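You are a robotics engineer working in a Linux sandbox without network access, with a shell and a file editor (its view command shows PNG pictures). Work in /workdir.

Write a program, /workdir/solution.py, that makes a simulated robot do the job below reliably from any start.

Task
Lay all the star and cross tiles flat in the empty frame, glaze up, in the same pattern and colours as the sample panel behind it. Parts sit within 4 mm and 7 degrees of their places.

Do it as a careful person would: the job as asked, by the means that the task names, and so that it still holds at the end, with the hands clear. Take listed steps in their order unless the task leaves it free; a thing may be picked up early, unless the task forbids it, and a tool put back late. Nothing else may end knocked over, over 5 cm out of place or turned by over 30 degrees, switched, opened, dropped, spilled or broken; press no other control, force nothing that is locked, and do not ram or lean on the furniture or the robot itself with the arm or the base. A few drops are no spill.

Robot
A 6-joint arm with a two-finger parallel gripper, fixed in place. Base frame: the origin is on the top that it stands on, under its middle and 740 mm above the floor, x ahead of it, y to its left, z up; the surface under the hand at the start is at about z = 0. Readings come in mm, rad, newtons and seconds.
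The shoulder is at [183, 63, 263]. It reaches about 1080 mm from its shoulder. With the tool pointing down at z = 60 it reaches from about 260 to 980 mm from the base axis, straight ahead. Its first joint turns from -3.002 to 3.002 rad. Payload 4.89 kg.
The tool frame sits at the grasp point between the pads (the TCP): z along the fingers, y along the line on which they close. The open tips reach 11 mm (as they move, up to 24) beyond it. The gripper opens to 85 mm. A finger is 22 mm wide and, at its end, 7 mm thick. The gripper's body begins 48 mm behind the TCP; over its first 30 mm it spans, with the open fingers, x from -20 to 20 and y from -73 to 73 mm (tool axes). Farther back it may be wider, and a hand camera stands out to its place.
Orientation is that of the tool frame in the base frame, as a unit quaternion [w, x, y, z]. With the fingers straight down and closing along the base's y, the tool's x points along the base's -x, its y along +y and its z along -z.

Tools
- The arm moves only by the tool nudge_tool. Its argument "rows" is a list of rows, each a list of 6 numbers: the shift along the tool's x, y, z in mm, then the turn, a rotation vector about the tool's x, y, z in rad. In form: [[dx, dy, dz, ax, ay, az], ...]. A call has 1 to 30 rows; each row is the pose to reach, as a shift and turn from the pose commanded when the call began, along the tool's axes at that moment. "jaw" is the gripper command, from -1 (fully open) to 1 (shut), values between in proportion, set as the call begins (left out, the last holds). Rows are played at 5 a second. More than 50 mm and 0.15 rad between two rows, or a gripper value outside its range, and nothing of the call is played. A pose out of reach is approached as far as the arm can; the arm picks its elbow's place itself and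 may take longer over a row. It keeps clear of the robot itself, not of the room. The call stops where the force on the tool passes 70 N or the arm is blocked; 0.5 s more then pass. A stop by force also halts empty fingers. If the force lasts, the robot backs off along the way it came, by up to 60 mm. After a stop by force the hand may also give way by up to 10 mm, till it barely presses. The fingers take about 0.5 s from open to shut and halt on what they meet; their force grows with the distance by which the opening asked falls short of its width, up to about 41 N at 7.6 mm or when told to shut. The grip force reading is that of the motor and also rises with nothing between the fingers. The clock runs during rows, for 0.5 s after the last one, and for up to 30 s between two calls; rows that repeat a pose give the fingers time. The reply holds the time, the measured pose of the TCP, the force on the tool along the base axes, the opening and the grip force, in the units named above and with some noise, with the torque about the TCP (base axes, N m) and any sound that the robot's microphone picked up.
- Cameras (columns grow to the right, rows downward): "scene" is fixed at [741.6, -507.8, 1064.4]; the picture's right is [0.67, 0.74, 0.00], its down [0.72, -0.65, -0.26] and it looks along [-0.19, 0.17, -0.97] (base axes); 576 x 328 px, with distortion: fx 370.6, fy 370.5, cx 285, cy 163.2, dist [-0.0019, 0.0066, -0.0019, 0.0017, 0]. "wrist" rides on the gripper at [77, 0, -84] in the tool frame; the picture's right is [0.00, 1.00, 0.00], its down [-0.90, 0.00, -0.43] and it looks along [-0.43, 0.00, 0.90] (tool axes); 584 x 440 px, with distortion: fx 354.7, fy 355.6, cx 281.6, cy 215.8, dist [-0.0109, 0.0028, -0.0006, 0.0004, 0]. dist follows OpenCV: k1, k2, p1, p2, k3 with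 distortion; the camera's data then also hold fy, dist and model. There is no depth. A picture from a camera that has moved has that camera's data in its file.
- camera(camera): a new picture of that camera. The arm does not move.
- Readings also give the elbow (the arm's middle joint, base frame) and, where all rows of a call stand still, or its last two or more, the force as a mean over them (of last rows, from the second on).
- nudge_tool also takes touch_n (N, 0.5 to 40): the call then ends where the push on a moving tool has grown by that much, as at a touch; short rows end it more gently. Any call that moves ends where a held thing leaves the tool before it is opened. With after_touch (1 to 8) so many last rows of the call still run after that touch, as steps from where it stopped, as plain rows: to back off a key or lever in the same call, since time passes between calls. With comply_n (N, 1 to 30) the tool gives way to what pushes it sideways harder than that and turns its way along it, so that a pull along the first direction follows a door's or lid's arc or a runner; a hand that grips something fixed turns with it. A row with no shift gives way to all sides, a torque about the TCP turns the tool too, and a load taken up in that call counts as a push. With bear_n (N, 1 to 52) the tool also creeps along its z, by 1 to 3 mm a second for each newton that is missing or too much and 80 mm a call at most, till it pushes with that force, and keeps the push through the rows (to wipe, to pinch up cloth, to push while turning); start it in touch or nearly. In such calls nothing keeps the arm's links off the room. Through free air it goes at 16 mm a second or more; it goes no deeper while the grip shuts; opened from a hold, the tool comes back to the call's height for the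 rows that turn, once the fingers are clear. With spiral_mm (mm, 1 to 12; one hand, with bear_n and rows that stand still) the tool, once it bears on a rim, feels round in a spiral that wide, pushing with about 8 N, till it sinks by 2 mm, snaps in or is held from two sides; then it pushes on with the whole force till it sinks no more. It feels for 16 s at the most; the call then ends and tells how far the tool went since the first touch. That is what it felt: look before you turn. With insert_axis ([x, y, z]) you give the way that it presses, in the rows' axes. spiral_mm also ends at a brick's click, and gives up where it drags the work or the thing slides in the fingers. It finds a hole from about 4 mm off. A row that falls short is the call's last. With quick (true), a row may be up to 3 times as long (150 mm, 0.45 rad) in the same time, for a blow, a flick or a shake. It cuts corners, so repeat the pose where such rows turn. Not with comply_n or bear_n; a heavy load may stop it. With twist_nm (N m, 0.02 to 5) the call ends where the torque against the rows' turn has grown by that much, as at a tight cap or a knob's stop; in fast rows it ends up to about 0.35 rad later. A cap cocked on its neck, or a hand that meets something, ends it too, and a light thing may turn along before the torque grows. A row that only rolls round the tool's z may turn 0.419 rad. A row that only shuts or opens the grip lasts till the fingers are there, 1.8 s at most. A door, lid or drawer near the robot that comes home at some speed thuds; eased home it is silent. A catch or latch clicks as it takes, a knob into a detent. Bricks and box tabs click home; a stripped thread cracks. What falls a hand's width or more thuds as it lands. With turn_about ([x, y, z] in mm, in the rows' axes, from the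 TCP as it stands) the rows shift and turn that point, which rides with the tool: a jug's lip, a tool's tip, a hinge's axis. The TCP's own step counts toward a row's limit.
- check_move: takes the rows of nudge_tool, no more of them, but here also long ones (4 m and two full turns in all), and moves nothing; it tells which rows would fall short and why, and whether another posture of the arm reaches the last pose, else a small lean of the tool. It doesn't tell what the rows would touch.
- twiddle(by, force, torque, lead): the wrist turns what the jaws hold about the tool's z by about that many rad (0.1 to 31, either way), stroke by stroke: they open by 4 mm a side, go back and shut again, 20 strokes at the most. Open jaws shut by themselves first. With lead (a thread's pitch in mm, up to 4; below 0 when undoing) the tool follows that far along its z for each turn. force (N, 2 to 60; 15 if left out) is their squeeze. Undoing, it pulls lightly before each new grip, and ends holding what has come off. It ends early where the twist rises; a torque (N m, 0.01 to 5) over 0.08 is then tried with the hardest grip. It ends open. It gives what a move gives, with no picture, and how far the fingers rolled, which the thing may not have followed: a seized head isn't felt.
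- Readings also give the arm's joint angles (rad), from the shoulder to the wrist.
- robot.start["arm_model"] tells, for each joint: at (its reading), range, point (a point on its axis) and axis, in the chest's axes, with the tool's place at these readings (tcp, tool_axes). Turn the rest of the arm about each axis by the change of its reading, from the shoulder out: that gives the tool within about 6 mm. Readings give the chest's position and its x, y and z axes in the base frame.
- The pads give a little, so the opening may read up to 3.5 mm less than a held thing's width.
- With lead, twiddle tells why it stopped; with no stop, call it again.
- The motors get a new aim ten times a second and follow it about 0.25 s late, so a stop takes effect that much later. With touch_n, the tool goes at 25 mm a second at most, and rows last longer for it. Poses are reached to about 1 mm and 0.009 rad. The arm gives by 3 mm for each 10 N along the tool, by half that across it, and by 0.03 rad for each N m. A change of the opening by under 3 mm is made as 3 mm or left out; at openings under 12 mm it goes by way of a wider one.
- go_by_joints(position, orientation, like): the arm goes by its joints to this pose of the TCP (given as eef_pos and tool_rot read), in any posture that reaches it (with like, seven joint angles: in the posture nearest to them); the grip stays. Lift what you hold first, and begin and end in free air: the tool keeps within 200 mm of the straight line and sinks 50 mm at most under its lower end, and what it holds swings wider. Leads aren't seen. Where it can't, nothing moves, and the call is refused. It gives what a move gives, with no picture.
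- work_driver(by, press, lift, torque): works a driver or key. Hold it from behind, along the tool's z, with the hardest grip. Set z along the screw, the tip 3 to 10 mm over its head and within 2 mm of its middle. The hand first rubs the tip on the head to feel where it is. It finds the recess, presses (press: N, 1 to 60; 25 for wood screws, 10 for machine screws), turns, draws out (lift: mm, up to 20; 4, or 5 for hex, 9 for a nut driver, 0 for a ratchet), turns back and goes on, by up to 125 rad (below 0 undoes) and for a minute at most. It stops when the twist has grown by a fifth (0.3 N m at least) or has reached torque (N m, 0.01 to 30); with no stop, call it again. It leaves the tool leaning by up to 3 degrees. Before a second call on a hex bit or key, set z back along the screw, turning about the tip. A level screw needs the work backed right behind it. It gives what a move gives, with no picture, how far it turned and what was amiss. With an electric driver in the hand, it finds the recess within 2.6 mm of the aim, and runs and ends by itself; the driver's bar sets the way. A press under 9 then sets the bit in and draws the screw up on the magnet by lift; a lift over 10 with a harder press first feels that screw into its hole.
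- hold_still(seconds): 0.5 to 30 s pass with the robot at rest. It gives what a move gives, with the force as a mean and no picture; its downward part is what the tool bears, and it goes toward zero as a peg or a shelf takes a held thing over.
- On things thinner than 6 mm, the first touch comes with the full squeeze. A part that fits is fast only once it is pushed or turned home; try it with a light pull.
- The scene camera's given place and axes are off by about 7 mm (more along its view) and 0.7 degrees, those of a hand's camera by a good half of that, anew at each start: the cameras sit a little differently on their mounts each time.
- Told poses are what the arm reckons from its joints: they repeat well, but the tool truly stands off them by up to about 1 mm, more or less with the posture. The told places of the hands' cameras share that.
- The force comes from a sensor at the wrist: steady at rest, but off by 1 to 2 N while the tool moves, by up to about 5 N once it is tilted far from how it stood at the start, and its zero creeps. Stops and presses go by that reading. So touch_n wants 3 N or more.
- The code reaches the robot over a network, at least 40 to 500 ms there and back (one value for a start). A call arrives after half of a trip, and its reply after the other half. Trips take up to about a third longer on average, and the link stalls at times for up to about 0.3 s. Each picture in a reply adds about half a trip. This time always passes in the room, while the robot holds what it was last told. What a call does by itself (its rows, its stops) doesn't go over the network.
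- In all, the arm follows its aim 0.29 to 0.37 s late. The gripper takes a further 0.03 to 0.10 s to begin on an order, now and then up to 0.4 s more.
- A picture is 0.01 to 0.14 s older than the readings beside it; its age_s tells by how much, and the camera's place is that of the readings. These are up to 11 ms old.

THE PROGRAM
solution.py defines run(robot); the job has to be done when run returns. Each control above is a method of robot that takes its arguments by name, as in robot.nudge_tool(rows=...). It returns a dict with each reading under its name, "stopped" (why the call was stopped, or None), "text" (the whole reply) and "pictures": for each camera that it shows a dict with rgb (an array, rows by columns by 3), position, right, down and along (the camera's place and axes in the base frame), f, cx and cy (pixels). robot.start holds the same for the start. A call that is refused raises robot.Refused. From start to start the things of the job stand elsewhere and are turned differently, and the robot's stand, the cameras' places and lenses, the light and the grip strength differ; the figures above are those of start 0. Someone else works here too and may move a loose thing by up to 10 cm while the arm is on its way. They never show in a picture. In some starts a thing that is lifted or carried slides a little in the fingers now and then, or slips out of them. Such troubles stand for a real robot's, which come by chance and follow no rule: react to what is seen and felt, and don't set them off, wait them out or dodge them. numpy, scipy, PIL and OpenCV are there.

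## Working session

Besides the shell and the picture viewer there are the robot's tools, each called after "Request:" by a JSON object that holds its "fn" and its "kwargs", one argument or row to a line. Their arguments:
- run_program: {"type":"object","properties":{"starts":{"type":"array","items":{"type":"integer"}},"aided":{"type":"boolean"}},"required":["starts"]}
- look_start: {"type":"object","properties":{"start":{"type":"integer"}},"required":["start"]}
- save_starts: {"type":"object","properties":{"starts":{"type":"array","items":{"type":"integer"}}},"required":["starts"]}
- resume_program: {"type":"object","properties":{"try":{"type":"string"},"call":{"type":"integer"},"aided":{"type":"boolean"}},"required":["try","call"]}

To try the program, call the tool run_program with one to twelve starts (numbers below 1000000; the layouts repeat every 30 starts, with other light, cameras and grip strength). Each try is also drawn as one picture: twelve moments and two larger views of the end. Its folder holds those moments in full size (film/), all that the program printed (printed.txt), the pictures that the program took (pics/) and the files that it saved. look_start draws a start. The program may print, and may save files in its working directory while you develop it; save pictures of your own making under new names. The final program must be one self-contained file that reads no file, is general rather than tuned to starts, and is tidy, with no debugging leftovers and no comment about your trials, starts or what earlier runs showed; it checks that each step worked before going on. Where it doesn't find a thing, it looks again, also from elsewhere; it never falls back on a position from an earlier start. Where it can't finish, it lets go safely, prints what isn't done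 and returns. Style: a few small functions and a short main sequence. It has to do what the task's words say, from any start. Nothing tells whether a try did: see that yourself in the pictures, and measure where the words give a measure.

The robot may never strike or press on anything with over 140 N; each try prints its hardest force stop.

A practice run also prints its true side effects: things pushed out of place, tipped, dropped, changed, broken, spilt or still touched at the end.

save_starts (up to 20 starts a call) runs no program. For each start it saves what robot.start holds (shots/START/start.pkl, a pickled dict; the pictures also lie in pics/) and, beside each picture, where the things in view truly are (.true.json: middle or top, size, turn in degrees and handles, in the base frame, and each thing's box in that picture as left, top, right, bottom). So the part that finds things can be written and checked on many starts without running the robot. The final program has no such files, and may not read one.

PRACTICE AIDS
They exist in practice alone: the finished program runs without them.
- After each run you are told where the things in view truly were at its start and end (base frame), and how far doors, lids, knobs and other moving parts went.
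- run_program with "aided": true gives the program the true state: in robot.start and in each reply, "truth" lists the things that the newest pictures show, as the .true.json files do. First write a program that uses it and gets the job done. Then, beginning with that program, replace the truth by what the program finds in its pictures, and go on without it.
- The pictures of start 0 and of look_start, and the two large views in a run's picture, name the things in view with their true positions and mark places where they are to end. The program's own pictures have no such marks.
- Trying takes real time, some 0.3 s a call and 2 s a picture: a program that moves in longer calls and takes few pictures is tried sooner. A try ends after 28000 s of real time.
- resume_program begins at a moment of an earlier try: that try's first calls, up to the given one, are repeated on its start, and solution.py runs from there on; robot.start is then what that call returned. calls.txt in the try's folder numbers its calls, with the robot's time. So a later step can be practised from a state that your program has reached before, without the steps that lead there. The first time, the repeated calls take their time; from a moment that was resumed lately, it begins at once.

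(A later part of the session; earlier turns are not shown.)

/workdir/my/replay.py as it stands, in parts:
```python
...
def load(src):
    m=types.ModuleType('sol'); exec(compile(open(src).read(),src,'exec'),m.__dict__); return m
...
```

```bash
cd /workdir && cat src/p4_job.py
```

```text
# ---------------------------------------------------------------- the table as last seen

def turns_of(tile):
    """The poses in which a tile looks the same."""
    count = SYMMETRY[tile.kind]
    return [tile.pose @ level(yaw=2 * np.pi * k / count) for k in range(count)]


def lies_flat(tile):
    return slope(tile.pose) < 0.01 and min(abs(tile.pose[2, 3] - z) for z in (THICK, LAID)) < 0.5


def overlap(a, b):
    """The share of tile a that lies over or under tile b."""
    edges = tile_edges(a.kind)
    inner = apply(a.pose, edges.points - 3 * edges.normals)[::3]
    return (distance_outside(outline_of(b)[:, :2], inner) < 0).mean() if spread(a.pose, b.pose) < 100 else 0.0


def height_over(a, b):
    return middle_of(a)[2] - middle_of(b)[2]


class Bench:
    """Where the frame and the tiles are, and which tile belongs where."""

    def __init__(self, frame):
        self.frame, self.sample, self.pattern, self.tiles = frame, None, [], []

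    def place(self, index):
        kind, local = self.pattern[index]
        return Tile(kind, raised(self.frame @ local, LAID))

    def in_frame(self, point, margin=0.0):
        return bool((abs(apply(inv(self.frame), point)[:2]) < OUTSIDE[2] + margin).all())

    def laid(self):
        return [t for t in self.tiles if self.in_frame(middle_of(t))]

    def move_frame(self, frame):
        shift = frame @ inv(self.frame)
        self.tiles = [Tile(t.kind, shift @ t.pose) if self.in_frame(middle_of(t)) else t for t in self.tiles]
        self.frame = frame

    def offset(self, tile, index):
        """How far a tile is from a place of the pattern: (distance, angle)."""
        if tile.kind != self.pattern[index].kind:
            return np.inf, np.inf
        place = self.place(index)
        angle = min(norm(difference(T, tile.pose)[3:]) for T in turns_of(place))
        return norm(middle_of(tile) - middle_of(place)), angle

    def sits(self, tile, index, share=0.75):
        """Whether a tile lies within this share of the tolerance round a place."""
        distance, angle = self.offset(tile, index)
        return distance < share * TOLERANCE[0] and angle < share * TOLERANCE[1]

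    def open_places(self, share=0.75):
        laid = self.laid()
        return [k for k in range(len(self.pattern)) if not any(self.sits(t, k, share) for t in laid)]

    def spare_tiles(self):
        return [t for t in self.tiles
                if not (self.in_frame(middle_of(t)) and any(self.sits(t, k) for k in range(len(self.pattern))))]

    def missing(self):
        return Counter(place.kind for place in self.pattern) - Counter(tile.kind for tile in self.tiles)

    def forget(self, tile):
        self.tiles = [t for t in self.tiles if t is not tile]

    def solids(self, near, but=None):
        """(outline, height) of what stands near a point."""
        (a, b), (c, d) = INSIDE[2], OUTSIDE[2]
        rails = [rectangle(c, (d - b) / 2) + [0, s * (b + d) / 2] for s in (-1, 1)]
        rails += [rectangle((c - a) / 2, d) + [s * (a + c) / 2, 0] for s in (-1, 1)]
        parts = [(INSIDE, FLOOR)] + [(rail, RIM) for rail in rails] if self.in_frame(near, 90) else []
        outlines = [outline_of(t) for t in self.tiles if t is not but and norm((middle_of(t) - near)[:2]) < 125]
        return ([(turned(part, heading(self.frame)) + self.frame[:2, 3], z) for part, z in parts]
                + [(outline[:, :2], outline[:, 2].max()) for outline in outlines])

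    def refine(self, views, tile, reaches=(5, 3, 2, 1, 1)):
        """Fits a tile to the views, as lying flat on table or bed unless it clearly doesn't."""
        free, quality = fit_tile(views, tile, FREE, reaches)
        fits, eye, seen = [(quality - 0.12, free, quality)], views[0].eye, middle_of(free)
        for height in (THICK, LAID):
            middle = eye + (seen - eye) * (height - eye[2]) / (seen[2] - eye[2])
            if self.in_frame(middle, -15) if height == LAID else not self.in_frame(middle):
                T = level(*middle, heading(free.pose)) @ level(*-OUTLINE[tile.kind].mean(0))
                flat, quality = fit_tile(views, Tile(tile.kind, T), FLAT, (2, 1, 1))
                fits.append((quality, flat, quality))
        return max(fits, key=lambda option: option[0])[1:]

    def shown(self, view, tile):
        """Whether a view would show a tile well enough to judge it."""
        distance = norm(view.eye - middle_of(tile))
        covered = any(height_over(t, tile) > 4 and overlap(tile, t) > 0.1 for t in self.tiles)
        return distance < 480 and view.eye[2] > 0.6 * distance and in_full_view(view, tile, 0.85) and not covered

    def recheck(self, views):
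        """Follows the known tiles and forgets those that are gone; True if any was."""
        kept = []
        for tile in self.tiles:
            showing = [view for view in views if self.shown(view, tile)]
            tile, quality = self.refine(showing, tile, (4, 2, 1, 1)) if showing else (tile, 1)
            kept += [tile] * int(quality > 0.55)
        gone, self.tiles = len(kept) < len(self.tiles), kept
        return gone

    def discover(self, view, centre, half):
        """Looks in a view for the tiles that are missing."""
        if not self.missing():
            return
        rest = deepcopy(view)
        rest.erase(apply(self.sample, np.c_[OUTSIDE, np.zeros(4)]))
        for tile in self.tiles:
            if not self.shown(view, tile) or fit_tile([view], tile, FLAT, (3, 1))[1] > 0.85:
                rest.erase(outline_of(tile))
        fits = [self.refine([rest], rough) for height in (THICK, LAID + THICK / 2)
                for rough in spot_tiles(rest, centre, half, height, list(self.missing()))]
        fits.sort(key=lambda f: -f[1] ** 2 * len(tile_edges(f[0].kind).points) ** 0.3 * (1 + 0.2 * lies_flat(f[0])))
        for tile, _ in fits:
            if self.plausible(rest, tile):
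                rest.erase(outline_of(tile))
                if in_full_view(view, tile) and self.missing()[tile.kind]:
                    self.tiles.append(tile)

    def plausible(self, view, tile):
        """Whether a view bears a tile out, at a place where one can lie."""
        middle = middle_of(tile)
        return (fit_tile([view], tile, FLAT / 10, (1,))[1] > (0.7 if lies_flat(tile) else 0.62)
                and (lies_flat(tile) or (THICK - 3 < middle[2] < LAID + 30 and norm(view.eye - middle) < 320))
                and (tile.kind not in STARS or glaze_of(view, tile.pose) == tile.kind)
                and not any(abs(height_over(tile, t)) < 4 and overlap(tile, t) > 0.2 for t in self.tiles))

    def track_frame(self, view):
        """Follows the frame; False where the view doesn't show it as expected."""
        frame, quality = fit_frame(view, self.frame, map(middle_of, self.laid()), FLAT / 10, (4, 2, 1, 1))
        if quality > 0.65:
            self.move_frame(frame)
        return quality > 0.65


# ---------------------------------------------------------------- taking stock

def glimpse_frame(arm):
    """Rough poses of the frame from either camera, turning the hand on the spot for further looks."""
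    pictures = list(arm.robot.start["pictures"].values())
    for roll in (None, -1.5, 0.0, 1.5, 2.8, -2.8):
        if roll is not None:
            goal = raised(arm.tool, max(0, 330 - arm.tool[2, 3])) @ level(yaw=roll - roll_of(arm.tool[None])[0])
            arm.travel(goal, 330)
            pictures = [arm.robot.camera(camera=name)["pictures"][name] for name in ("scene", "wrist")]
        score, frame = max((spot_frame(View(picture)) for picture in pictures), key=lambda match: match[0])
        if score > 0.55:
            yield frame


def sample_guesses(frame):
    """The sample leans behind one of the frame's long sides."""
    return [frame @ level(yaw=yaw) @ pose((0, 310, 130), (62 * DEG, 0, 0)) for yaw in (0, np.pi)]


# Views of the frame: the hand's turn, the distance, the lean of the line of sight, and its offset to the side.
ALL_ROUND = [(2.2, 350, 0.1, 80), (0.8, 230, 0.5, 0), (-0.8, 340, 0.0, -80), (-2.2, 210, 0.4, 0)]


def find_frame(arm):
    """Finds the frame and, from views all round it, how the wrist camera sits on its mount."""
    for frame in glimpse_frame(arm):
        arm.panels, arm.hub = sample_guesses(frame), frame[:3, 3]
        outward, way = np.arctan2(frame[1, 3], frame[0, 3]) - 0.25, -np.sign(roll_of(arm.tool[None])[0] + 1e-9)
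        views = []
        for turn, distance, lean, aside in ALL_ROUND:
            facing = level(*frame[:3, 3], outward + way * turn)
            view = arm.aim(apply(facing, (0, aside, 0)), distance, facing[:3, :3] @ (lean, 0, -1),
                           heading(facing) + np.array([-0.3, 0, 0.3]))
            if view is not None and not views:
                score, nearer = spot_frame(view, frame[:3, 3], 350)
                frame = nearer if score > 0.55 else frame
            views += [view] * (view is not None)
        if len(views) >= 3:
            mount, frame, quality = calibrate(views, frame)
            if quality > 0.85:
                arm.mount = mount
                return frame
    raise Stuck("the empty frame wasn't found")


def keep_frame(arm, bench, view):
    """True if a view shows the frame where it was.  Otherwise looks for it from higher up."""
    if bench.track_frame(view):
        return True
    places = [middle_of(bench.place(k)) for k in range(len(bench.pattern))]
    for distance, lean in ((400, 0), (360, 0.4), (360, -0.4)):
        view = arm.aim(bench.frame[:3, 3], distance, bench.frame[:3, :3] @ (lean, 0, -1))
        for rough in (bench.frame, spot_frame(view, bench.frame[:3, 3], 350, False)[1]) if view else ():
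            rough = rough @ level(yaw=np.pi * (rough[:3, 0] @ bench.frame[:3, 0] < 0))
            frame, quality = fit_frame(view, rough, apply(rough @ inv(bench.frame), places), FLAT, (8, 4, 2, 1, 1))
            if quality > 0.7:
                bench.move_frame(frame)
                return False
    raise Stuck("the frame is no longer to be seen")


def read_sample(arm, bench):
    """Finds the sample panel and takes the pattern from it."""
    guesses = sample_guesses(bench.frame)
    scene = View(arm.robot.start["pictures"]["scene"])
    guesses.sort(key=lambda guess: -np.ptp(scene.plan(guess, 100, 5)[0], axis=2).mean())
    for distance, aside in ((340, 0), (400, 0.3), (400, -0.3)):
        for guess in guesses:
            view = arm.aim(guess[:3, 3], distance, guess[:3, :3] @ [aside, -0.2, -1],
                           heading(guess) + np.array([60, 75, 90, 105, 120]) * DEG)
            panel = view and spot_panel(view, guess)
            if panel is None:
                continue
            colours = [glaze_of(view, panel @ place) for place in STAR_PLACES]
            if None not in colours:
                if (panel[:3, 3] - bench.frame[:3, 3]) @ bench.frame[:3, 1] < 0:
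                    bench.frame = bench.frame @ level(yaw=np.pi)
                arm.panels, bench.sample = [panel], panel
                bench.pattern = CROSS_PLACES + [Tile(*star) for star in zip(colours, STAR_PLACES)]
                return
    raise Stuck("the sample panel wasn't found")


def observe(arm, bench, view, centre, half):
    """Brings the record up to date with a view; False where that had to be broken off."""
    if view is None or (bench.in_frame(centre) and not keep_frame(arm, bench, view)):
        return False
    bench.discover(view, centre, half)
    if bench.recheck([view]):
        bench.discover(view, centre, half)
    return True


# Points of the table round the frame, in its axes, the likeliest first.
ROUND = [(300, 190), (300, -90), (0, 170), (-290, 160), (-290, -90), (0, -230), (280, -260),
         (450, 50), (280, 330), (-280, 320), (-420, 30), (-250, -260)]


def survey(arm, bench):
    """Looks round the table, and then into the frame, till every tile of the pattern has been seen."""
    for x, y in ROUND:
        point = apply(bench.frame, (x, y, THICK))
        if bench.missing():
            observe(arm, bench, arm.aim(point, 360), point, 300)
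    for x in (-70, 70):
        look_for(arm, bench, apply(bench.frame, (x, 0, 0)))


def look_for(arm, bench, point):
    """Looks from close by and from several sides for missing tiles round a point."""
    point = np.array([*point[:2], THICK])
    for distance, lean in ((260, (0, 0)), (220, (0.3, 0.2)), (220, (-0.3, 0.2)), (240, (0, -0.4))):
        if bench.missing():
            observe(arm, bench, arm.aim(point, distance, (*lean, -1)), point, 220)


# ---------------------------------------------------------------- gripping

# In the tile's axes: where the pads meet it, the way the camera looks, the width between the pads,
# how far the tips go below the glaze, and how much less this grip is liked than the best.
Grip = namedtuple("Grip", "x y yaw width depth cost")
GRIPS = {
    "cross": [Grip(0, 0, 45, 52.3, 9, 0), Grip(24.5, 0, 0, 21.4, 9, 2), Grip(24.5, 0, 180, 21.4, 9, 4)],
    "edge": [Grip(0, 24.5, 90, 21.4, 9, 0), Grip(0, 24.5, -90, 21.4, 9, 2),
             Grip(0, 19.8, 0, 37.6, 6, 4), Grip(0, 19.8, 180, 37.6, 6, 4)],
    "corner": [Grip(24.5, 5.85, 0, 9.7, 6, 0), Grip(5.85, 24.5, 90, 9.7, 6, 0),
               Grip(24.5, 5.85, 180, 9.7, 6, 3), Grip(5.85, 24.5, -90, 9.7, 6, 3)],
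    **{kind: [Grip(0, 0, 22.5, 68.2, 6, 0)] for kind in STARS}}
TILTS = np.array([10, 20, 30, 38, 45, -10, -18, -26]) * DEG    # for tiles out of reach of an upright hand
SHALLOW, DEEP = 3.5, 11.5
Plan = namedtuple("Plan", "cost tool width opening direct")
HOVER, CARRY = 50.0, LAID + THICK + 10    # hand above a tile to look; glaze height while carrying


def grip_pose(grip, tilt, depth):
    """The tool's pose on a tile, in the tile's axes; depth is that of the pads' lowest corners."""
    tips = level(grip.x, grip.y, 11 * abs(np.sin(tilt)) - depth) @ hand_pose(grip.yaw * DEG, tilt)
    return tips @ level(z=-tip_reach(grip.width))


def finger_gap(tool, openings, solids):
    """The least sideways gap between the fingers and whatever reaches up to them."""
    points = apply(tool, np.vstack([finger_points(opening) for opening in openings]))
    low = [(outline, points[points[:, 2] < top + 1]) for outline, top in solids]
    return min([distance_outside(outline, p).min() for outline, p in low if len(p)] + [20 * (points[:, 2].min() > 1)])


def finger_lift(tool, openings, solids):
    """How far the tool must stay above a pose for the fingers to clear what is under them."""
    points = apply(tool, np.vstack([finger_points(opening) for opening in openings]))
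    heights = [(points[distance_outside(outline, points) < 1.5, 2], top) for outline, top in solids]
    return max([top + 1.3 - z.min() for z, top in heights if len(z)] + [1.3 - points[:, 2].min(), 0])


def room_cost(arm, tools, above):
    """Grows as the arm's room shrinks at tool poses and above them; infinite where there is too little."""
    room = np.minimum(clearance(tools, arm.panels), clearance([raised(T, above) for T in tools], arm.panels))
    return np.where(room > 10, np.maximum(35 - room, 0) / 5, np.inf)


def plan_grips(arm, bench, tile, place):
    """The ways to pick a tile up, best first; a direct one also allows laying it in its place."""
    others, plans = bench.solids(middle_of(tile), tile), []
    for grip in GRIPS[tile.kind]:
        for tilt, depth in [(0, grip.depth), (0, SHALLOW)] + [(tilt, DEEP) for tilt in TILTS]:
            hold = grip_pose(grip, tilt, depth)
            tools = np.array([T @ hold for T in turns_of(tile)])
            laying = room_cost(arm, [T @ hold for T in turns_of(place)], 25).min() if tilt == 0 else np.inf
            costs = grip.cost + room_cost(arm, tools, HOVER) + min(laying, 15) + 6 * abs(tilt) + 8 * (depth == SHALLOW)
            costs += 0.5 * abs(roll_of(tools) - roll_of(arm.tool[None]))
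            for tool, cost in zip(tools, costs):
                for play in (12, 7) if cost < np.inf else ():
                    opening = min(grip.width + play, OPEN)
                    gap = finger_gap(tool, (grip.width, opening), others)
                    if gap > 1.5:
                        tight = 1.5 * max(5 - gap, 0) + (play < 10)
                        plans.append(Plan(cost + tight, tool, grip.width, opening, laying < 15))
    return sorted(plans, key=lambda plan: plan.cost)


def look_closely(arm, bench, tile, place):
    """The tile as seen from just above, and from a second side unless it lies flat; None if it is gone."""
    point = middle_of(tile)
    hovers = [raised(plan.tool, HOVER) for plan in plan_grips(arm, bench, tile, place)[:4]]
    view = arm.look() if any(arm.travel(hover) for hover in hovers) else arm.aim(point, 220)
    if not observe(arm, bench, view, point, 150):
        return None
    alike = [t for t in bench.spare_tiles() if t.kind == tile.kind and spread(t.pose, tile.pose) < 25]
    tile = min(alike, key=lambda t: spread(t.pose, tile.pose), default=None)
    if tile is None or lies_flat(tile):
        return tile
    across = (view.eye - point) * [1, 1, 0]
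    other = arm.aim(middle_of(tile), 220, 0.45 * across / max(norm(across), 1) - [0, 0, 1])
    bench.forget(tile)
    tile, quality = bench.refine([v for v in (view, other) if v], tile, (8, 5, 3, 2, 1, 1))
    bench.tiles += [tile] * int(quality > 0.55)
    return tile if quality > 0.55 else None


def pick(arm, bench, tile, place):
    """Picks a tile up.  Returns (plan, tile in the tool's axes) or None."""
    tile = look_closely(arm, bench, tile, place)
    for plan in plan_grips(arm, bench, tile, place)[:12] if tile else ():
        above, off = raised(plan.tool, 20), difference(arm.tool, plan.tool)
        if (norm(off[3:]) > 0.3 or spread(arm.tool, above) > 30) and not arm.travel(raised(plan.tool, HOVER)):
            continue
        if not arm.can_reach(above, plan.tool):
            continue
        arm.follow(path(arm.tool, above, 15) + [above] * 2, plan.opening)
        if arm.settle(above, 1.2) and arm.lower(plan.tool, 0.9):
            arm.grip()
            if -4.5 < arm.opening - plan.width < (3 if plan.direct else 9):
                bench.forget(tile)
                return plan, Tile(tile.kind, inv(arm.tool) @ tile.pose)
        arm.rise(HOVER, plan.opening)
        break
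    return None


def feel_held(arm, view, held):
    """The held tile's pose in the tool's axes as a view shows it, or None."""
    expected = Tile(held.kind, arm.tool @ held.pose)
    fits = [(*fit_tile([view], expected, sigmas, reaches), doubt) for sigmas, doubt in ((FLAT, 0), (FREE, 0.06))
            for reaches in ((3, 2, 1, 1), (9, 6, 4, 2, 1, 1))]
    tile, quality, _ = max(fits, key=lambda option: option[1] - option[2])
    return Tile(held.kind, inv(arm.tool) @ tile.pose) if quality > 0.6 else None


def best_landing(arm, bench, held, targets, extra=0.0):
    """Of these poses for the held tile, the best to let go at: (the pose, the tool's pose), or None."""
    tools = np.array([T @ inv(held.pose) for T in targets])
    costs = extra + room_cost(arm, tools, 25) + 0.5 * abs(roll_of(tools) - roll_of(arm.tool[None]))
    options = []
    for k in [k for k in np.argsort(costs) if costs[k] < np.inf][:8]:
        lift = max(1.0, finger_lift(tools[k], (arm.opening, arm.opening + 8), bench.solids(targets[k][:3, 3])))
        options.append((costs[k] + lift, targets[k], raised(tools[k], lift)))
    return min(options, key=lambda option: option[0])[1:] if options else None


def carry(arm, bench, held, target):
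    """Carries the held tile to just above a pose; False where that failed."""
    height = max([CARRY] + [outline_of(t)[:, 2].max() + THICK + 10 for t in bench.tiles])
    above = raised(target, height - target[2, 3]) @ inv(held.pose)
    return arm.travel(above, above[2, 3] + 40 * slope(arm.tool @ held.pose)) and arm.holds()


def let_go(arm, bench, held):
    bench.tiles.append(Tile(held.kind, arm.tool @ held.pose))
    arm.rise(30, arm.opening + 8)


def lay(arm, bench, held, index):
    """Lays the held tile in its place.  Returns the tile as it is held where that can't be done."""
    for _ in range(4):
        landing = best_landing(arm, bench, held, turns_of(bench.place(index))) if arm.holds() else None
        if landing is None or not carry(arm, bench, held, landing[0]):
            break
        view = arm.look()
        seen = feel_held(arm, view, held)
        if seen is None:
            break
        held = seen
        outline = outline_of(Tile(held.kind, arm.tool @ held.pose))
        view.hide(np.vstack([outline + [0, 0, 1], outline - [0, 0, THICK]]))
        if not keep_frame(arm, bench, view):
            continue
        landing = best_landing(arm, bench, held, turns_of(bench.place(index)))
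        if landing is None or slope(landing[1]) > 15 * DEG:
            break
        target, tool = landing
        if norm(difference(arm.tool, tool)[3:]) > 0.3:
            continue
        if arm.settle(raised(tool, LAID + THICK + 4 - (tool @ held.pose)[2, 3]), 0.9):
            arm.lower(tool, 0.6)
        if arm.holds() and arm.tool[2, 3] - tool[2, 3] < 3:
            let_go(arm, bench, Tile(held.kind, inv(arm.tool) @ target))
            return None
        arm.rise(20)
    return held


def free_spots(bench):
    """Level poses on the bare table among the things of the job, where the arm works at ease."""
    spots = [raised(bench.frame @ level(x, y), THICK) for x in range(-330, 331, 30) for y in range(-230, 171, 30)]
    middles = np.array([middle_of(t)[:2] for t in bench.tiles] + [bench.frame[:2, 3]])
    return [T for T in spots if not bench.in_frame(T[:3, 3], 70) and 340 < norm(T[:2, 3] - SHOULDER_AXIS[:2]) < 830
            and norm(middles - T[:2, 3], axis=1).min() > 105]


def set_aside(arm, bench, held):
    """Puts the held tile down on a free spot of the table, to be picked up afresh."""
    here, centre = arm.tool @ held.pose, level(*OUTLINE[held.kind].mean(0))
    spots = sorted(free_spots(bench), key=lambda T: spread(T, here))[:40]
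    targets = [T @ level(yaw=yaw) @ inv(centre) for T in spots for yaw in np.arange(0, 360, 30) * DEG]
    landing = best_landing(arm, bench, held, targets, np.array([spread(T, here) / 100 for T in targets]))
    if landing is not None and carry(arm, bench, held, landing[0]):
        arm.lower(landing[1], 1.5)
        if arm.holds():
            let_go(arm, bench, held)
    elif arm.holds():
        raise Stuck("there is no way to put a tile down")


# ---------------------------------------------------------------- the job

def next_move(bench, tried):
    """(tile, place index) to go on with: strays in the frame first, then crosses, then the stars between them."""
    moves, open_places = [], bench.open_places()
    for tile in bench.spare_tiles():
        tries = sum(t.kind == tile.kind and spread(t.pose, tile.pose) < 10 for t in tried)
        stray = bench.in_frame(middle_of(tile), 10)
        for index in open_places if tries < 5 else ():
            distance = norm(middle_of(tile) - middle_of(bench.place(index)))
            if tile.kind == bench.pattern[index].kind:
                rank = (tries // 3, not stray, -round(middle_of(tile)[2] / 5) * stray, tile.kind in STARS, tries // 2,
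                        round(spread(tile.pose, bench.frame)), distance if stray else -distance)
                moves.append((rank, tile, index))
    return min(moves, key=lambda move: move[0])[1:] if moves else None


def move_tile(arm, bench, tile, index):
    """One try at bringing a tile to its place, and a look at what came of it."""
    point, picked = middle_of(tile), pick(arm, bench, tile, bench.place(index))
    if picked is not None:
        plan, held = picked
        held = lay(arm, bench, held, index) if plan.direct else held
        if held is None:
            point = middle_of(bench.place(index))
            arm.travel(level(*(point - 15 * arm.tool[:3, 0] - arm.tool[:3, 3])[:2], 85 - arm.tool[2, 3]) @ arm.tool)
            observe(arm, bench, arm.look(), point, 150)
        elif arm.holds():
            set_aside(arm, bench, held)
        point = arm.tool[:3, 3]
    look_for(arm, bench, point)


def inspect(arm, bench):
    """Measures the tiles in the frame from two sides."""
    for _ in range(3):
        point = raised(bench.frame, LAID)[:3, 3]
        views = [arm.aim(point, 270, bench.frame[:3, :3] @ (lean, 0, -1)) for lean in (0.3, -0.3)]
        views = [view for view in views if view is not None]
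        if views and keep_frame(arm, bench, views[-1]):
            bench.recheck(views)
            return
    raise Stuck("the frame can't be looked at")


def lay_panel(arm, bench):
    """Brings tile after tile to its place, till a last look shows nothing more that can be done."""
    tried, sought, inspected = [], None, False
    while len(tried) < 70:
        if bench.missing() and bench.missing() != sought:
            survey(arm, bench)
            sought = bench.missing()
        move = next_move(bench, tried)
        if move is not None:
            tried.append(move[0])
            move_tile(arm, bench, *move)
            inspected = False
        elif not inspected:
            inspect(arm, bench)
            sought, inspected = None, True
        else:
            return


def withdraw(arm):
    """Sets down whatever is still held and takes the hand clear."""
    if arm.holds():
        arm.follow(path(arm.tool, raised(arm.tool, 20 - arm.tool[2, 3]), 3), touch_n=4)
        arm.rise(30, arm.opening + 8)
    if arm.tool[2, 3] < 120:
        arm.rise(140 - arm.tool[2, 3])


def report(bench):
    if bench is None or not bench.pattern:
        print("Not done: no tile was laid.")
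    elif bench.open_places(1):
        print("Not done: tiles not in place:", ", ".join(bench.pattern[k].kind for k in bench.open_places(1)))
    else:
        print("All tiles lie in the frame as in the sample.")


def run(robot):
    arm, bench = Arm(robot), None
    try:
        bench = Bench(find_frame(arm))
        read_sample(arm, bench)
        lay_panel(arm, bench)
    except (Stuck, robot.Refused) as reason:
        print("Stopped:", reason)
    withdraw(arm)
    report(bench)
```

```bash
cd /workdir && cat src/dev_tail.py && cat my/replay.py && ls runs && cat runs/007_start9/printed.txt | head -120
```

```text
# ======== development only
import pickle as _pk, time as _tm, traceback as _tb, builtins as _bi
np.set_printoptions(suppress=True, precision=1, linewidth=200)
_S = {"n": 0, "t": 0, "arm": None, "bench": None}
def _d(t):
    if t is None: return "None"
    return f"{t.kind}@{t.pose[:3,3]} y{heading(t.pose)/DEG:.1f} s{slope(t.pose)/DEG:.1f}"
def _log(*a): print(f"[{_S['n']} {_S['t']:.0f}s]", *a)
class _Rec:
    def __init__(s, r): s.r, s.start, s.Refused, s.calls = r, r.start, r.Refused, []
    def __getattr__(s, name):
        def f(**k):
            out = getattr(s.r, name)(**k); _S["n"] += 1; _S["t"] = out.get("time_s", _S["t"])
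            s.calls.append((name, k, {a: b for a, b in out.items() if a != "truth"}))
            if out.get("stopped"): _log("STOP", out["stopped"][:110], out["eef_pos"], out["ft_force"], out["opening"])
            for line in out["text"].split("\n"):
                if any(w in line for w in ("sound", "leant", "fell short", "fall short", "heard", "thud")): _log("TEXT", line[:200])
            return out
        return f
def _wrap(name, show):
    g = globals(); f = g[name]
    def w(*a, **k):
        r = f(*a, **k)
        try: show(r, *a, **k)
        except Exception: _tb.print_exc()
        return r
    g[name] = w
def _state(b, only=None):
    out = []
    for k in range(len(b.pattern)):
        c = sorted(b.tiles, key=lambda t: b.offset(t, k)[0])[:1]
        if c and b.offset(c[0], k)[0] < 15: d, a = b.offset(c[0], k); out += [f"{k}:{d:.1f}/{a/DEG:.1f}" + ("" if lies_flat(c[0]) else "!")] * int(only in (None, k) or d > 2)
    return " ".join(out)
_wrap("calibrate", lambda r, *a: _log("calib", difference(np.eye(4), r[0]) * [1, 1, 1, 1e3, 1e3, 1e3], r[1][:3, 3], round(heading(r[1]) / DEG, 2), round(r[2], 2), len(a[0])))
_wrap("read_sample", lambda r, arm, b: _log("sample", difference(b.frame, arm.panels[0]) * [1, 1, 1, 57.3, 57.3, 57.3], [p.kind for p in b.pattern[12:]]))
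_wrap("survey", lambda r, arm, b: _log("survey", len(b.tiles), dict(b.missing())))
_look_for = look_for
def look_for(arm, b, p):
    was = dict(b.missing()); _look_for(arm, b, p)
    if was: _log("LOOK_FOR", p, was, "->", dict(b.missing()), [_d(t) for t in b.spare_tiles() if norm((t.pose[:3, 3] - p)[:2]) < 150])
_wrap("keep_frame", lambda r, arm, b, v: r or _log("FRAME REFOUND", b.frame[:3, 3], round(heading(b.frame) / DEG, 2)))
_wrap("look_closely", lambda r, arm, b, t, p: (r is not None and lies_flat(r) and spread(r.pose, t.pose) < 3) or _log("CLOSE", _d(t), "->", _d(r)))
_wrap("pick", lambda r, arm, b, t, p: _log("pick", _d(t), "FAILED" if r is None else f"cost {r[0].cost:.1f} w {r[0].width} got {arm.opening} tilt {slope(r[0].tool)/DEG:.0f} direct {r[0].direct}"))
_wrap("feel_held", lambda r, arm, v, h: _log("  held", "NONE" if r is None else difference(h.pose, r.pose) * [1, 1, 1, 57.3, 57.3, 57.3], arm.opening))
_wrap("lay", lambda r, arm, b, h, i: r is None or _log("  LAY FAILED", i, arm.opening))
_wrap("set_aside", lambda r, arm, b, h: _log("  set aside", _d(b.tiles[-1])))
_wrap("move_tile", lambda r, arm, b, t, i: _log("  ->", i, "OPEN" if i in b.open_places() else "ok", _state(b, i)))
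_wrap("inspect", lambda r, arm, b: _log("inspect", b.open_places(), _state(b)))
def _strip(x):
    if isinstance(x, dict): return {k: None if k == "rgb" else _strip(v) for k, v in x.items() if k != "truth"}
    if isinstance(x, (list, tuple)): return [_strip(v) for v in x]
    return x
_run = run
def run(robot):
    rec = _Rec(robot); t0 = _tm.time()
    try: _run(rec)
    finally:
        _log("real", round(_tm.time() - t0), "cpu", round(_tm.process_time()))
        if type(robot).__name__ != "Fake": _pk.dump(_strip((robot.start, rec.calls)), open("rec.pkl", "wb"))
"""Replays a recorded run offline."""
import pickle,sys,types,glob,cv2,numpy as np
class Refused(Exception): pass
class End(BaseException): pass
def record(d):
    start,calls=pickle.load(open(d+'/rec.pkl','rb'))
    files=sorted(glob.glob(d+'/pics/*.png'),key=lambda f:(int(f.split('/')[-1].split('_')[0]),f))
    rd=lambda f:cv2.imread(f)[:,:,::-1].copy()
    for f in files[:2]: start['pictures'][f.split('_')[-1][:-4]]['rgb']=rd(f)
    it=iter(files[2:])
    for name,k,out in calls:
        for p in (out.get('pictures') or {}).values():
            f=next(it,None)
            if f: p['rgb']=rd(f); p['file']=f
    def arr(p):
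        for k in ('position','right','down','along','dist'): p[k]=np.array(p[k],float)
    for p in start['pictures'].values(): arr(p)
    for c in calls:
        for p in (c[2].get('pictures') or {}).values(): arr(p)
    return start,calls
class Fake:
    Refused=Refused
    def __init__(s,d,upto=None):
        s.start,s.calls=record(d); s.i=0; s.upto=upto or len(s.calls)
    def __getattr__(s,name):
        def f(**k):
            if s.i>=s.upto or s.calls[s.i][0]!=name: raise End(s.i)
            s.i+=1; return s.calls[s.i-1][2]
        return f
def load(src):
    m=types.ModuleType('sol'); exec(compile(open(src).read(),src,'exec'),m.__dict__); return m
def state(d,upto,src=None,quiet=True):
    """(module, locals) at the moment the program asks for call upto+1"""
    m=load(src or d+'/solution.py')
    if quiet: m._log=lambda *a:None
    fake=Fake(d,upto)
    try: m.run(fake)
    except End as e:
        tb=e.__traceback__; L={'calls':fake.calls,'at':e.args[0]}
        while tb:
            L.update(tb.tb_frame.f_locals); tb=tb.tb_next
        return m,L
    return m,None
def view_at(m,arm,calls,c):
    p=calls[c-1][2]['pictures']['wrist']; tool=m.told_pose(p)@m.inv(arm.camera)
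    op=[k[2]['opening'] for k in calls[:c] if 'opening' in k[2]][-1]
    return m.View(p,arm.mount,[m.apply(tool,b) for b in m.hand_bodies(op)])
def draw(v,pts=(),z=1.5,gamma=.75):
    im=cv2.resize(v.picture['rgb'][:,:,::-1],None,fx=z,fy=z,interpolation=cv2.INTER_CUBIC); im=np.uint8(255*(im/255.)**gamma)
    for P,col in pts:
        for px in (v.project(P) if P.shape[1]==3 else P): cv2.circle(im,tuple(np.int32(np.clip((px*z+(z-1)/2),-1e4,1e4)*16)),18,col,-1,shift=4)
    cs,_=cv2.findContours(cv2.resize(v.clear,None,fx=z,fy=z,interpolation=cv2.INTER_NEAREST),cv2.RETR_LIST,cv2.CHAIN_APPROX_NONE); cv2.drawContours(im,cs,-1,(255,0,255),1)
    return im
002_start1
003_start0
004_start0
005_start0
006_start0
007_start0
007_start2
007_start4
007_start9
[8 13s] calib [ 1.8  0.1 -3.2  0.9  1.7  2.1] [184.8 566.5   0. ] 44.96 0.99 4
[10 16s] sample [ -0.6 309.5 132.5  62.   -0.1   0.1] ['white', 'yellow', 'blue', 'blue', 'yellow', 'white']
[46 76s] LOOK_FOR [135.3 517.1   0. ] {'blue': 1} -> {'blue': 1} ['corner@[  7.6 577.   14. ] y41.5 s0.0', 'corner@[104.3 655.2  14. ] y37.5 s0.0', 'white@[ 24. 436.  14.] y15.8 s0.0']
[54 84s] LOOK_FOR [234.1 616.3  -0. ] {'blue': 1} -> {'blue': 1} ['edge@[352.9 698.3  14. ] y24.9 s0.0', 'corner@[104.9 655.8  14. ] y37.2 s0.0']
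[54 84s] survey 17 {'blue': 1}
[60 94s] pick corner@[104.9 655.8  14. ] y37.2 s0.0 cost 0.0 w 9.7 got 9.8 tilt 0 direct True
[62 97s]   held [-0.3 -0.5  0.   0.   0.  -0.4] 9.8
[76 115s] LOOK_FOR [146.4 456.8  85.3] {'blue': 1} -> {'blue': 1} ['yellow@[103.3 356.5  14. ] y37.5 s0.0', 'white@[ 24.  435.2  14. ] y15.8 s0.0']
[76 115s]   -> 0 ok 0:1.5/0.6
[82 128s] pick corner@[  8.  576.5  14. ] y41.4 s0.0 cost 0.0 w 9.7 got 9.8 tilt 0 direct True
[84 131s]   held [-0.5  0.3  0.  -0.   0.   0.4] 9.8
[97 149s] LOOK_FOR [294.7 605.8  85.1] {'blue': 1} -> {'blue': 1} ['edge@[352.8 697.6  14. ] y25.0 s0.0', 'cross@[437.7 594.4  14. ] y49.0 s0.0']
[97 149s]   -> 1 ok 1:1.2/0.5
[103 159s] pick corner@[118.  736.5  14. ] y54.7 s0.0 cost 2.0 w 9.7 got 9.8 tilt 0 direct True
[105 163s]   held [-0.7  0.1 -0.  -0.   0.  -0.8] 9.8
[118 182s] LOOK_FOR [ 75.  549.1  85.3] {'blue': 1} -> {'blue': 1} ['corner@[ 18.9 651.8  14. ] y23.6 s0.0', 'white@[ 24.4 435.6  14. ] y15.8 s0.0']
[118 182s]   -> 3 ok 3:1.5/0.3
[124 191s] pick corner@[ 18.9 651.8  14. ] y23.6 s0.0 cost 4.7 w 9.7 got 9.8 tilt 0 direct True
[126 197s]   held [-0.3 -0.5 -0.  -0.   0.  -0.7] 9.8
[139 213s] LOOK_FOR [224.  676.1  85. ] {'blue': 1} -> {'blue': 1} ['edge@[352.5 697.8  14. ] y24.9 s0.0', 'edge@[296.6 785.   14. ] y57.3 s0.0', 'edge@[197.  802.8  14. ] y40.6 s0.0']
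[139 213s]   -> 2 ok 2:1.0/0.8
[146 228s] pick edge@[352.5 697.8  14. ] y24.9 s0.0 cost 0.0 w 21.4 got 21.4 tilt 0 direct True
[148 231s]   held [-0.8 -0.7 -0.  -0.   0.  -0.5] 21.4
[161 250s] LOOK_FOR [121.4 503.7  85.1] {'blue': 1} -> {'blue': 1} ['yellow@[103.8 357.1  14. ] y37.6 s0.0', 'white@[ 24.1 435.9  14. ] y15.8 s0.0']
[161 250s]   -> 9 ok 0:2.0/0.7 9:0.5/0.5
[168 261s] pick edge@[197.  802.8  14. ] y40.6 s0.0 cost 0.0 w 21.4 got 21.4 tilt 0 direct True
[170 264s]   held [-0.7 -0.2  0.  -0.  -0.  -0. ] 21.4
[184 282s] LOOK_FOR [192.2 503.4  85. ] {'blue': 1} -> {'blue': 1} []
[184 282s]   -> 4 ok 4:1.0/0.2
[191 293s] pick edge@[296.6 785.3  14. ] y57.4 s0.0 cost 0.0 w 21.4 got 21.4 tilt 0 direct True
[194 300s]   held [-0.1 -0.4 -0.  -0.  -0.  -0.4] 21.4
[211 320s] LOOK_FOR [121.8 573.7  84.3] {'blue': 1} -> {'blue': 1} []
[211 320s]   -> 8 ok 0:2.8/1.0 3:2.1/1.2 8:0.5/0.2
[217 330s] pick cross@[437.7 594.4  14. ] y49.0 s0.0 cost 0.0 w 52.3 got 51.5 tilt 0 direct True
[219 333s]   held [ 0.2 -0.9  0.  -0.   0.   0.3] 51.5
[235 352s] LOOK_FOR [157.  523.4  84.5] {'blue': 1} -> {'blue': 1} []
[235 352s]   -> 10 ok 0:2.3/0.0 10:1.3/0.3
[242 367s] pick edge@[364.  859.4  14. ] y37.1 s0.0 cost 16.9 w 21.4 got 21.4 tilt 18 direct False
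[243 369s] STOP stopped in row 4: the held thing left the tool; the commanded pose is now the measured one [302.5, 786.5, 68.8] [0.4, -0.2, 0.3] 0.0
[243 369s]   set aside cross@[156.1 539.   30. ] y45.4 s0.0
[251 378s] LOOK_FOR [302.5 786.5  68.8] {'edge': 1, 'blue': 1} -> {'blue': 1} ['edge@[310.1 800.1  14. ] y36.0 s0.0']
[251 378s]   -> 5 OPEN 0:2.3/0.0
[257 388s] pick edge@[310.1 800.1  14. ] y36.0 s0.0 cost 0.0 w 21.4 got 21.4 tilt 0 direct True
[259 390s]   held [-0.3 -0.3  0.   0.  -0.  -0. ] 21.4
[277 414s] LOOK_FOR [248.  559.9  84.9] {'blue': 1} -> {'blue': 1} []
[277 414s]   -> 5 ok 0:2.9/0.7 5:0.9/0.0
[283 426s] pick cross@[500.6 735.1  14. ] y27.2 s0.0 cost 0.0 w 52.3 got 51.5 tilt 0 direct True
[285 428s]   held [-0.2  0.6 -0.   0.  -0.   0.2] 51.5
[299 445s] LOOK_FOR [214.  611.3  85.2] {'blue': 1} -> {'blue': 1} []
[299 445s]   -> 11 ok 0:2.9/0.7 3:2.7/0.5 10:2.1/0.3 11:1.2/0.0
[305 456s] pick edge@[450.2 818.6  14. ] y75.1 s0.0 cost 2.9 w 21.4 got 21.4 tilt 0 direct True
[308 463s]   held [-0.8  0.   0.   0.   0.   0.1] 21.4
[322 480s] LOOK_FOR [177.8 629.   84.5] {'blue': 1} -> {'blue': 1} []
[322 480s]   -> 7 ok 0:2.9/0.7 3:2.6/0.7 4:2.1/0.4 7:0.6/0.2
[327 489s] STOP stopped in row 12: the force on the tool changed by as much as was asked; the commanded pose now lies on the r [211.7, 968.2, 31.6] [-0.6, -0.1, 0.8] 33.5
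[328 492s] pick edge@[217.7 957.4  14. ] y27.0 s0.0 FAILED
[336 498s] LOOK_FOR [210.7 971.2  14. ] {'blue': 1} -> {'blue': 1} ['edge@[218.1 955.8  14. ] y27.0 s0.0']
[336 498s]   -> 6 OPEN 0:2.9/0.7 3:2.6/0.7 4:2.1/0.4
[343 508s] pick edge@[218.1 955.8  14. ] y27.0 s0.0 cost 20.5 w 21.4 got 21.4 tilt 30 direct False
[346 516s]   set aside edge@[245.8 792.2  14.9] y14.7 s0.1
[354 524s] LOOK_FOR [242.7 803.8  58.9] {'blue': 1} -> {'blue': 1} ['edge@[246.7 789.8  14. ] y14.4 s0.0']
[354 524s]   -> 6 OPEN 0:2.9/0.7 1:3.3/0.3 3:2.6/0.7 4:2.1/0.4 11:2.6/0.2
[357 532s] CLOSE corner@[324.9 597.6  30. ] y135.1 s0.0 -> None
[357 532s] pick corner@[324.9 597.6  30. ] y135.1 s0.0 FAILED
[365 542s] LOOK_FOR [303.9 597.6  30. ] {'blue': 1} -> {'blue': 1} []
[365 542s]   -> 1 ok 0:2.9/0.7 1:1.0/0.5 3:2.6/0.7
[372 553s] pick edge@[246.7 789.8  14. ] y14.4 s0.0 cost 2.3 w 21.4 got 21.1 tilt 0 direct True
[374 557s]   held [-0.9 -0.4 -0.   0.   0.  -0.3] 21.1
[388 577s] LOOK_FOR [248.  629.9  84.5] {'blue': 1} -> {'blue': 1} []
[388 577s]   -> 6 ok 0:2.9/0.7 3:2.6/0.7 4:2.2/0.1 6:1.1/0.1 10:2.2/0.3
[394 587s] pick white@[ 24.1 435.9  14. ] y15.8 s0.0 cost 0.0 w 68.2 got 68.6 tilt 0 direct True
[396 590s]   held [-0.1 -0.5  0.   0.   0.  -0.4] 68.6
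[410 605s] LOOK_FOR [207.1 665.8  85. ] {'blue': 1} -> {'blue': 1} []
[410 605s]   -> 17 ok 0:2.9/0.7 3:2.3/0.6 4:2.2/0.1 10:2.6/0.5 17:2.5/0.1
[417 617s] pick yellow@[103.3 357.7  14. ] y37.5 s0.0 cost 0.0 w 68.2 got 68.6 tilt 0 direct True
[419 619s]   held [-1.  -0.2  0.   0.  -0.  -0. ] 68.6
[434 636s] LOOK_FOR [151.2 609.2  85.3] {'blue': 1} -> {'blue': 1} []
[434 636s]   -> 16 ok 0:2.9/0.7 3:2.6/0.7 4:2.2/0.1 16:1.8/0.3
[440 646s] pick blue@[-78.6 526.6  14. ] y9.9 s0.0 cost 0.0 w 68.2 got 68.6 tilt 0 direct True
[442 649s]   held [-0.3 -0.7  0.   0.   0.  -0.2] 68.6
[456 665s] LOOK_FOR [263.3 609.6  85. ] {'blue': 1} -> {'blue': 1} []
[456 665s]   -> 14 ok 0:3.3/0.6 3:2.6/0.7 4:2.1/0.3 14:2.3/0.8 16:2.2/0.2
[458 667s] CLOSE corner@[157.5 428.1  30. ] y45.4 s0.0 -> None
[458 667s] pick corner@[157.5 428.1  30. ] y45.4 s0.0 FAILED
[466 677s] LOOK_FOR [157.4 449.   30. ] {'blue': 1} -> {'blue': 1} []
[466 677s]   -> 0 ok 0:1.4/0.6 14:2.3/0.8 16:2.1/0.2
[472 686s] pick white@[-72.2 355.2  14. ] y4.3 s0.0 cost 0.0 w 68.2 got 68.2 tilt 0 direct True
[474 689s]   held [-0.7 -0.5  0.  -0.   0.  -0.1] 67.9
[487 706s] LOOK_FOR [142.4 476.6  84.7] {'blue': 1} -> {'blue': 1} []
[487 706s]   -> 12 ok 12:1.4/0.0 14:2.3/0.8
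[493 717s] pick yellow@[-191.9  574.2   14. ] y14.8 s0.0 cost 0.0 w 68.2 got 67.9 tilt 0 direct True
[495 720s]   held [-0.4 -0.3  0.   0.   0.  -0.4] 67.9
[497 722s] FRAME REFOUND [184.9 566.8  -0. ] 44.98
[499 725s]   held [-0.  0.  0.  0.  0. -0.] 67.9
[501 727s] FRAME REFOUND [184.9 566.5  -0. ] 44.92
[503 730s]   held [-0.  0.  0.  0.  0. -0.] 67.9
[505 732s] FRAME REFOUND [184.9 566.7  -0. ] 44.96
[507 735s]   held [-0.  0.  0.  0.  0.  0.] 67.9
[509 738s] FRAME REFOUND [185.  566.6  -0. ] 44.95
[509 738s]   LAY FAILED 13 67.9
[512 746s]   set aside yellow@[305.6 744.   15.6] y-45.2 s0.2
[520 756s] LOOK_FOR [305.8 743.7  55.9] {'blue': 1} -> {'blue': 1} ['yellow@[306.1 745.1  14. ] y-45.3 s0.0']
[520 756s]   -> 13 OPEN 1:2.1/0.4 14:3.2/0.7 17:2.6/0.1
[522 759s] CLOSE blue@[268.8 597.7  30. ] y0.6 s0.0 -> None
[522 759s] pick blue@[268.8 597.7  30. ] y0.6 s0.0 FAILED
[530 768s] LOOK_FOR [268.8 597.7  30. ] {'blue': 1} -> {'blue': 1} []
[530 768s]   -> 14 ok 0:2.9/0.6 4:2.1/0.5 12:2.5/0.1 14:2.3/0.8 16:2.4/0.1
[536 778s] pick yellow@[306.4 744.7  14. ] y-45.2 s0.0 cost 0.0 w 68.2 got 67.9 tilt 0 direct True
[538 780s]   held [ 0.3 -0.9  0.   0.   0.  -0.3] 67.9
[540 783s] FRAME REFOUND [185.  566.7  -0. ] 44.91
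[542 785s]   held [-0. -0.  0.  0.  0. -0.] 67.9
[544 788s] FRAME REFOUND [184.9 566.8  -0. ] 44.93
[546 790s]   held [ 0. -0.  0.  0.  0. -0.] 67.9
[548 793s] FRAME REFOUND [184.8 566.5  -0. ] 44.92
[550 795s]   held [-0.  0.  0. -0.  0. -0.] 67.9
[552 798s] FRAME REFOUND [185.  566.7  -0. ] 44.93
[552 798s]   LAY FAILED 13 67.9
[555 807s]   set aside yellow@[305.3 742.9  14.5] y-44.8 s0.0
[563 817s] LOOK_FOR [305.9 742.9  56.4] {'blue': 1} -> {'blue': 1} ['yellow@[306.  743.9  14. ] y-44.9 s0.0']
[563 817s]   -> 13 OPEN 0:2.9/0.6 4:2.1/0.5 12:2.5/0.1 14:2.8/0.7 16:2.4/0.1 17:2.2/0.1
```

```bash
cd /workdir && python3 -c "
import pickle,pprint
s=pickle.load(open('shots/9/start.pkl','rb'))
for k,v in s.items():
    if k!='pictures': print(k); pprint.pprint(v)
" | head -120
```

```text
stopped
None
text
('time_s: 0.0\n'
 'eef_pos: [147.3, 571.8, 269.7]\n'
 'tool_rot: [0.0, 0.001, 1.0, 0.0]\n'
 'ft_force: [0.0, 0.0, 0.0]\n'
 'torque: [0.0, 0.0, 0.0]\n'
 'opening: 85.0\n'
 'grip_force: 0.0\n'
 'joint angles: [1.185, 0.251, 0.0, 1.747, 1.998, 1.571, 1.187]\n'
 'elbow: [93.0, 101.0, 674.8]\n'
 'chest position: [-0.0, 0.1, 263.1]\n'
 'chest axes: [[1.0, -0.0002, 0.0], [0.0002, 1.0, 0.0], [0.0, 0.0, 1.0]]')
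time_s
0.0
eef_pos
[147.3, 571.8, 269.7]
tool_rot
[0.0, 0.001, 1.0, 0.0]
ft_force
[0.0, 0.0, 0.0]
torque
[0.0, 0.0, 0.0]
opening
85.0
grip_force
0.0
joint angles
[1.185, 0.251, 0.0, 1.747, 1.998, 1.571, 1.187]
elbow
[93.0, 101.0, 674.8]
chest position
[-0.0, 0.1, 263.1]
chest axes
[[1.0, -0.0002, 0.0], [0.0002, 1.0, 0.0], [0.0, 0.0, 1.0]]
arm_model
{'at': [1.18543, 0.25185, 0.0, 1.74725, 1.9991, 1.5708, 1.1863],
 'axis': [[0.0, 0.0, 1.0],
          [-0.9267, 0.3758, 0.0],
          [0.0, 0.0, 0.0],
          [-0.9267, 0.3758, 0.0],
          [0.9267, -0.3758, 0.0],
          [-0.3758, -0.9267, 0.0001],
          [0.0, -0.0001, -1.0]],
 'point': [[60.0, 0.0, 0.0],
           [-67.9, 51.9, 0.0],
           [-67.9, 51.9, 0.0],
           [93.3, 100.8, 411.6],
           [227.4, 431.2, 248.8],
           [109.7, 479.0, 248.8],
           [147.2, 571.6, 148.8]],
 'range': [[-2.96706, 2.96706],
           [-1.65806, 1.95477],
           [0.0, 0.0],
           [0.03491, 2.86234],
           [-1.15192, 4.76475],
           [-2.96706, 2.96706],
           [-3.05433, 3.05433]],
 'slides': [False, False, False, False, False, False, False],
 'tcp': [147.2, 571.6, 6.8],
 'tool_axes': [[-1.0, 0.0008, 0.0],
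               [0.0008, 1.0, -0.0001],
               [0.0, -0.0001, -1.0]]}
```

```bash
cd /workdir && cat > my/t14.py <<'E'
import pickle,glob,re
for d in sorted(glob.glob('runs/00[67]*')):
    try: start,calls=pickle.load(open(d+'/rec.pkl','rb'))
    except Exception as e: print(d,e); continue
    for i,(n,k,o) in enumerate(calls):
        t=o['text']
        if 'out of reach' in t or 'would' in t and n!='check_move':
            print(d,i+1,n,len(k.get('rows',[])),[l for l in t.split('\n') if 'reach' in l or 'would' in l],o.get('eef_pos'),o.get('joint angles'),o.get('elbow'))
E
python3 my/t14.py | cut -c1-700
```

```text
runs/006_start0 [Errno 2] No such file or directory: 'runs/006_start0/rec.pkl'
runs/007_start9 19 nudge_tool 6 ["out of reach, approached as far as the arm can: row 1 (row 1: the arm would meet the robot's body; short by 5.0 mm and 0.0 rad)"] [-135.0, 413.5, 266.6] [1.857, -0.059, 0.0, 2.208, 2.37, 1.836, -2.309] [59.9, -26.0, 686.8]
runs/007_start9 20 nudge_tool 6 ["out of reach, approached as far as the arm can: row 1 (row 1: the arm would meet the robot's body; short by 34.0 mm and 0.052 rad)"] [-134.8, 412.8, 266.6] [1.854, -0.061, 0.0, 2.21, 2.365, 1.831, -2.302] [60.9, -27.1, 687.0]
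runs/007_start9 21 nudge_tool 8 ["out of reach, approached as far as the arm can: row 1 (row 1: the arm would meet the robot's body; short by 21.0 mm and 0.122 rad)"] [-133.4, 411.8, 266.5] [1.85, -0.065, 0.0, 2.213, 2.365, 1.829, -2.306] [61.0, -27.9, 687.0]
runs/007_start9 22 nudge_tool 11 ["out of reach, approached as far as the arm can: row 1 (row 1: the arm would meet the robot's body; short by 27.0 mm and 0.07 rad)"] [-121.1, 412.0, 266.4] [1.824, -0.077, 0.0, 2.222, 2.361, 1.831, -2.293] [61.2, -32.9, 687.2]
runs/007_start9 33 nudge_tool 8 ["out of reach, approached as far as the arm can: row 5 (row 5: the arm would meet the robot's body; short by 34.0 mm and 0.0 rad)"] [-210.5, 399.6, 268.0] [2.028, 0.01, 0.0, 2.133, 2.344, 1.854, -2.171] [51.9, 1.1, 687.8]
runs/007_start9 34 nudge_tool 4 ["out of reach, approached as far as the arm can: row 1 (row 1: the arm would meet the robot's body; short by 31.0 mm and 0.122 rad)"] [-210.3, 398.8, 267.7] [2.028, 0.009, 0.0, 2.135, 2.342, 1.854, -2.171] [52.2, 0.2, 687.9]
runs/007_start9 35 nudge_tool 4 ["out of reach, approached as far as the arm can: row 1 (row 1: the arm would meet the robot's body; short by 32.0 mm and 0.052 rad)"] [-210.3, 398.8, 267.7] [2.028, 0.009, 0.0, 2.135, 2.342, 1.854, -2.171] [52.2, 0.2, 687.9]
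runs/007_start9 36 nudge_tool 13 ["out of reach, approached as far as the arm can: row 1 (row 1: the arm would meet the robot's body; short by 38.0 mm and 0.105 rad)"] [-208.7, 398.0, 267.8] [2.026, 0.007, 0.0, 2.131, 2.327, 1.854, -2.162] [52.2, 0.2, 687.9]
runs/007_start9 37 nudge_tool 13 ["out of reach, approached as far as the arm can: row 1 (row 1: the arm would meet the robot's body; short by 40.0 mm and 0.087 rad)"] [-207.5, 397.1, 267.8] [2.025, 0.003, 0.0, 2.135, 2.328, 1.854, -2.166] [53.0, -1.1, 688.0]
runs/007_start9 38 nudge_tool 17 ["out of reach, approached as far as the arm can: row 1 (row 1: the arm would meet the robot's body; short by 26.0 mm and 0.105 rad)"] [-205.5, 396.5, 267.7] [2.021, 0.002, 0.0, 2.136, 2.327, 1.854, -2.159] [53.1, -2.9, 688.1]
runs/007_start9 709 nudge_tool 6 ["out of reach, approached as far as the arm can: row 1 (row 1: the arm would meet the robot's body; short by 6.0 mm and 0.017 rad)"] [-136.0, 414.2, 266.9] [1.855, -0.058, 0.0, 2.206, 2.37, 1.833, -2.313] [60.1, -25.1, 687.0]
runs/007_start9 710 nudge_tool 6 ["out of reach, approached as far as the arm can: row 1 (row 1: the arm would meet the robot's body; short by 34.0 mm and 0.052 rad)"] [-134.8, 413.7, 267.0] [1.855, -0.058, 0.0, 2.206, 2.365, 1.834, -2.306] [60.2, -25.9, 686.8]
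runs/007_start9 711 nudge_tool 8 ["out of reach, approached as far as the arm can: row 1 (row 1: the arm would meet the robot's body; short by 23.0 mm and 0.122 rad)"] [-134.9, 413.7, 267.1] [1.855, -0.058, 0.0, 2.206, 2.365, 1.834, -2.306] [60.2, -25.9, 686.8]
runs/007_start9 712 nudge_tool 11 ["out of reach, approached as far as the arm can: row 1 (row 1: the arm would meet the robot's body; short by 39.0 mm and 0.087 rad)"] [-133.8, 413.1, 267.0] [1.854, -0.061, 0.0, 2.21, 2.365, 1.834, -2.307] [61.1, -27.0, 687.1]
runs/007_start9 723 nudge_tool 8 ["out of reach, approached as far as the arm can: row 5 (row 5: the arm would meet the robot's body; short by 36.0 mm and 0.0 rad)"] [-210.6, 402.3, 269.1] [2.025, 0.014, 0.0, 2.121, 2.328, 1.852, -2.175] [50.9, 3.1, 688.0]
runs/007_start9 724 nudge_tool 4 ["out of reach, approached as far as the arm can: row 1 (row 1: the arm would meet the robot's body; short by 31.0 mm and 0.122 rad)"] [-210.4, 400.1, 269.0] [2.026, 0.01, 0.0, 2.126, 2.328, 1.852, -2.173] [52.0, 0.9, 688.0]
runs/007_start9 725 nudge_tool 4 ["out of reach, approached as far as the arm can: row 1 (row 1: the arm would meet the robot's body; short by 33.0 mm and 0.035 rad)"] [-210.4, 400.1, 269.0] [2.025, 0.01, 0.0, 2.126, 2.328, 1.852, -2.173] [52.0, 0.9, 688.0]
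runs/007_start9 726 nudge_tool 13 ["out of reach, approached as far as the arm can: row 1 (row 1: the arm would meet the robot's body; short by 38.0 mm and 0.105 rad)"] [-209.2, 400.4, 269.1] [2.025, 0.01, 0.0, 2.124, 2.325, 1.854, -2.166] [52.0, 0.9, 688.0]
runs/007_start9 727 nudge_tool 13 ["out of reach, approached as far as the arm can: row 1 (row 1: the arm would meet the robot's body; short by 40.0 mm and 0.087 rad)"] [-208.0, 399.7, 269.0] [2.023, 0.007, 0.0, 2.128, 2.327, 1.852, -2.168] [52.1, 0.0, 688.0]
runs/007_start9 728 nudge_tool 17 ["out of reach, approached as far as the arm can: row 1 (row 1: the arm would meet the robot's body; short by 26.0 mm and 0.105 rad)"] [-205.5, 398.3, 269.1] [2.019, 0.002, 0.0, 2.133, 2.325, 1.854, -2.162] [52.9, -1.9, 688.1]
```

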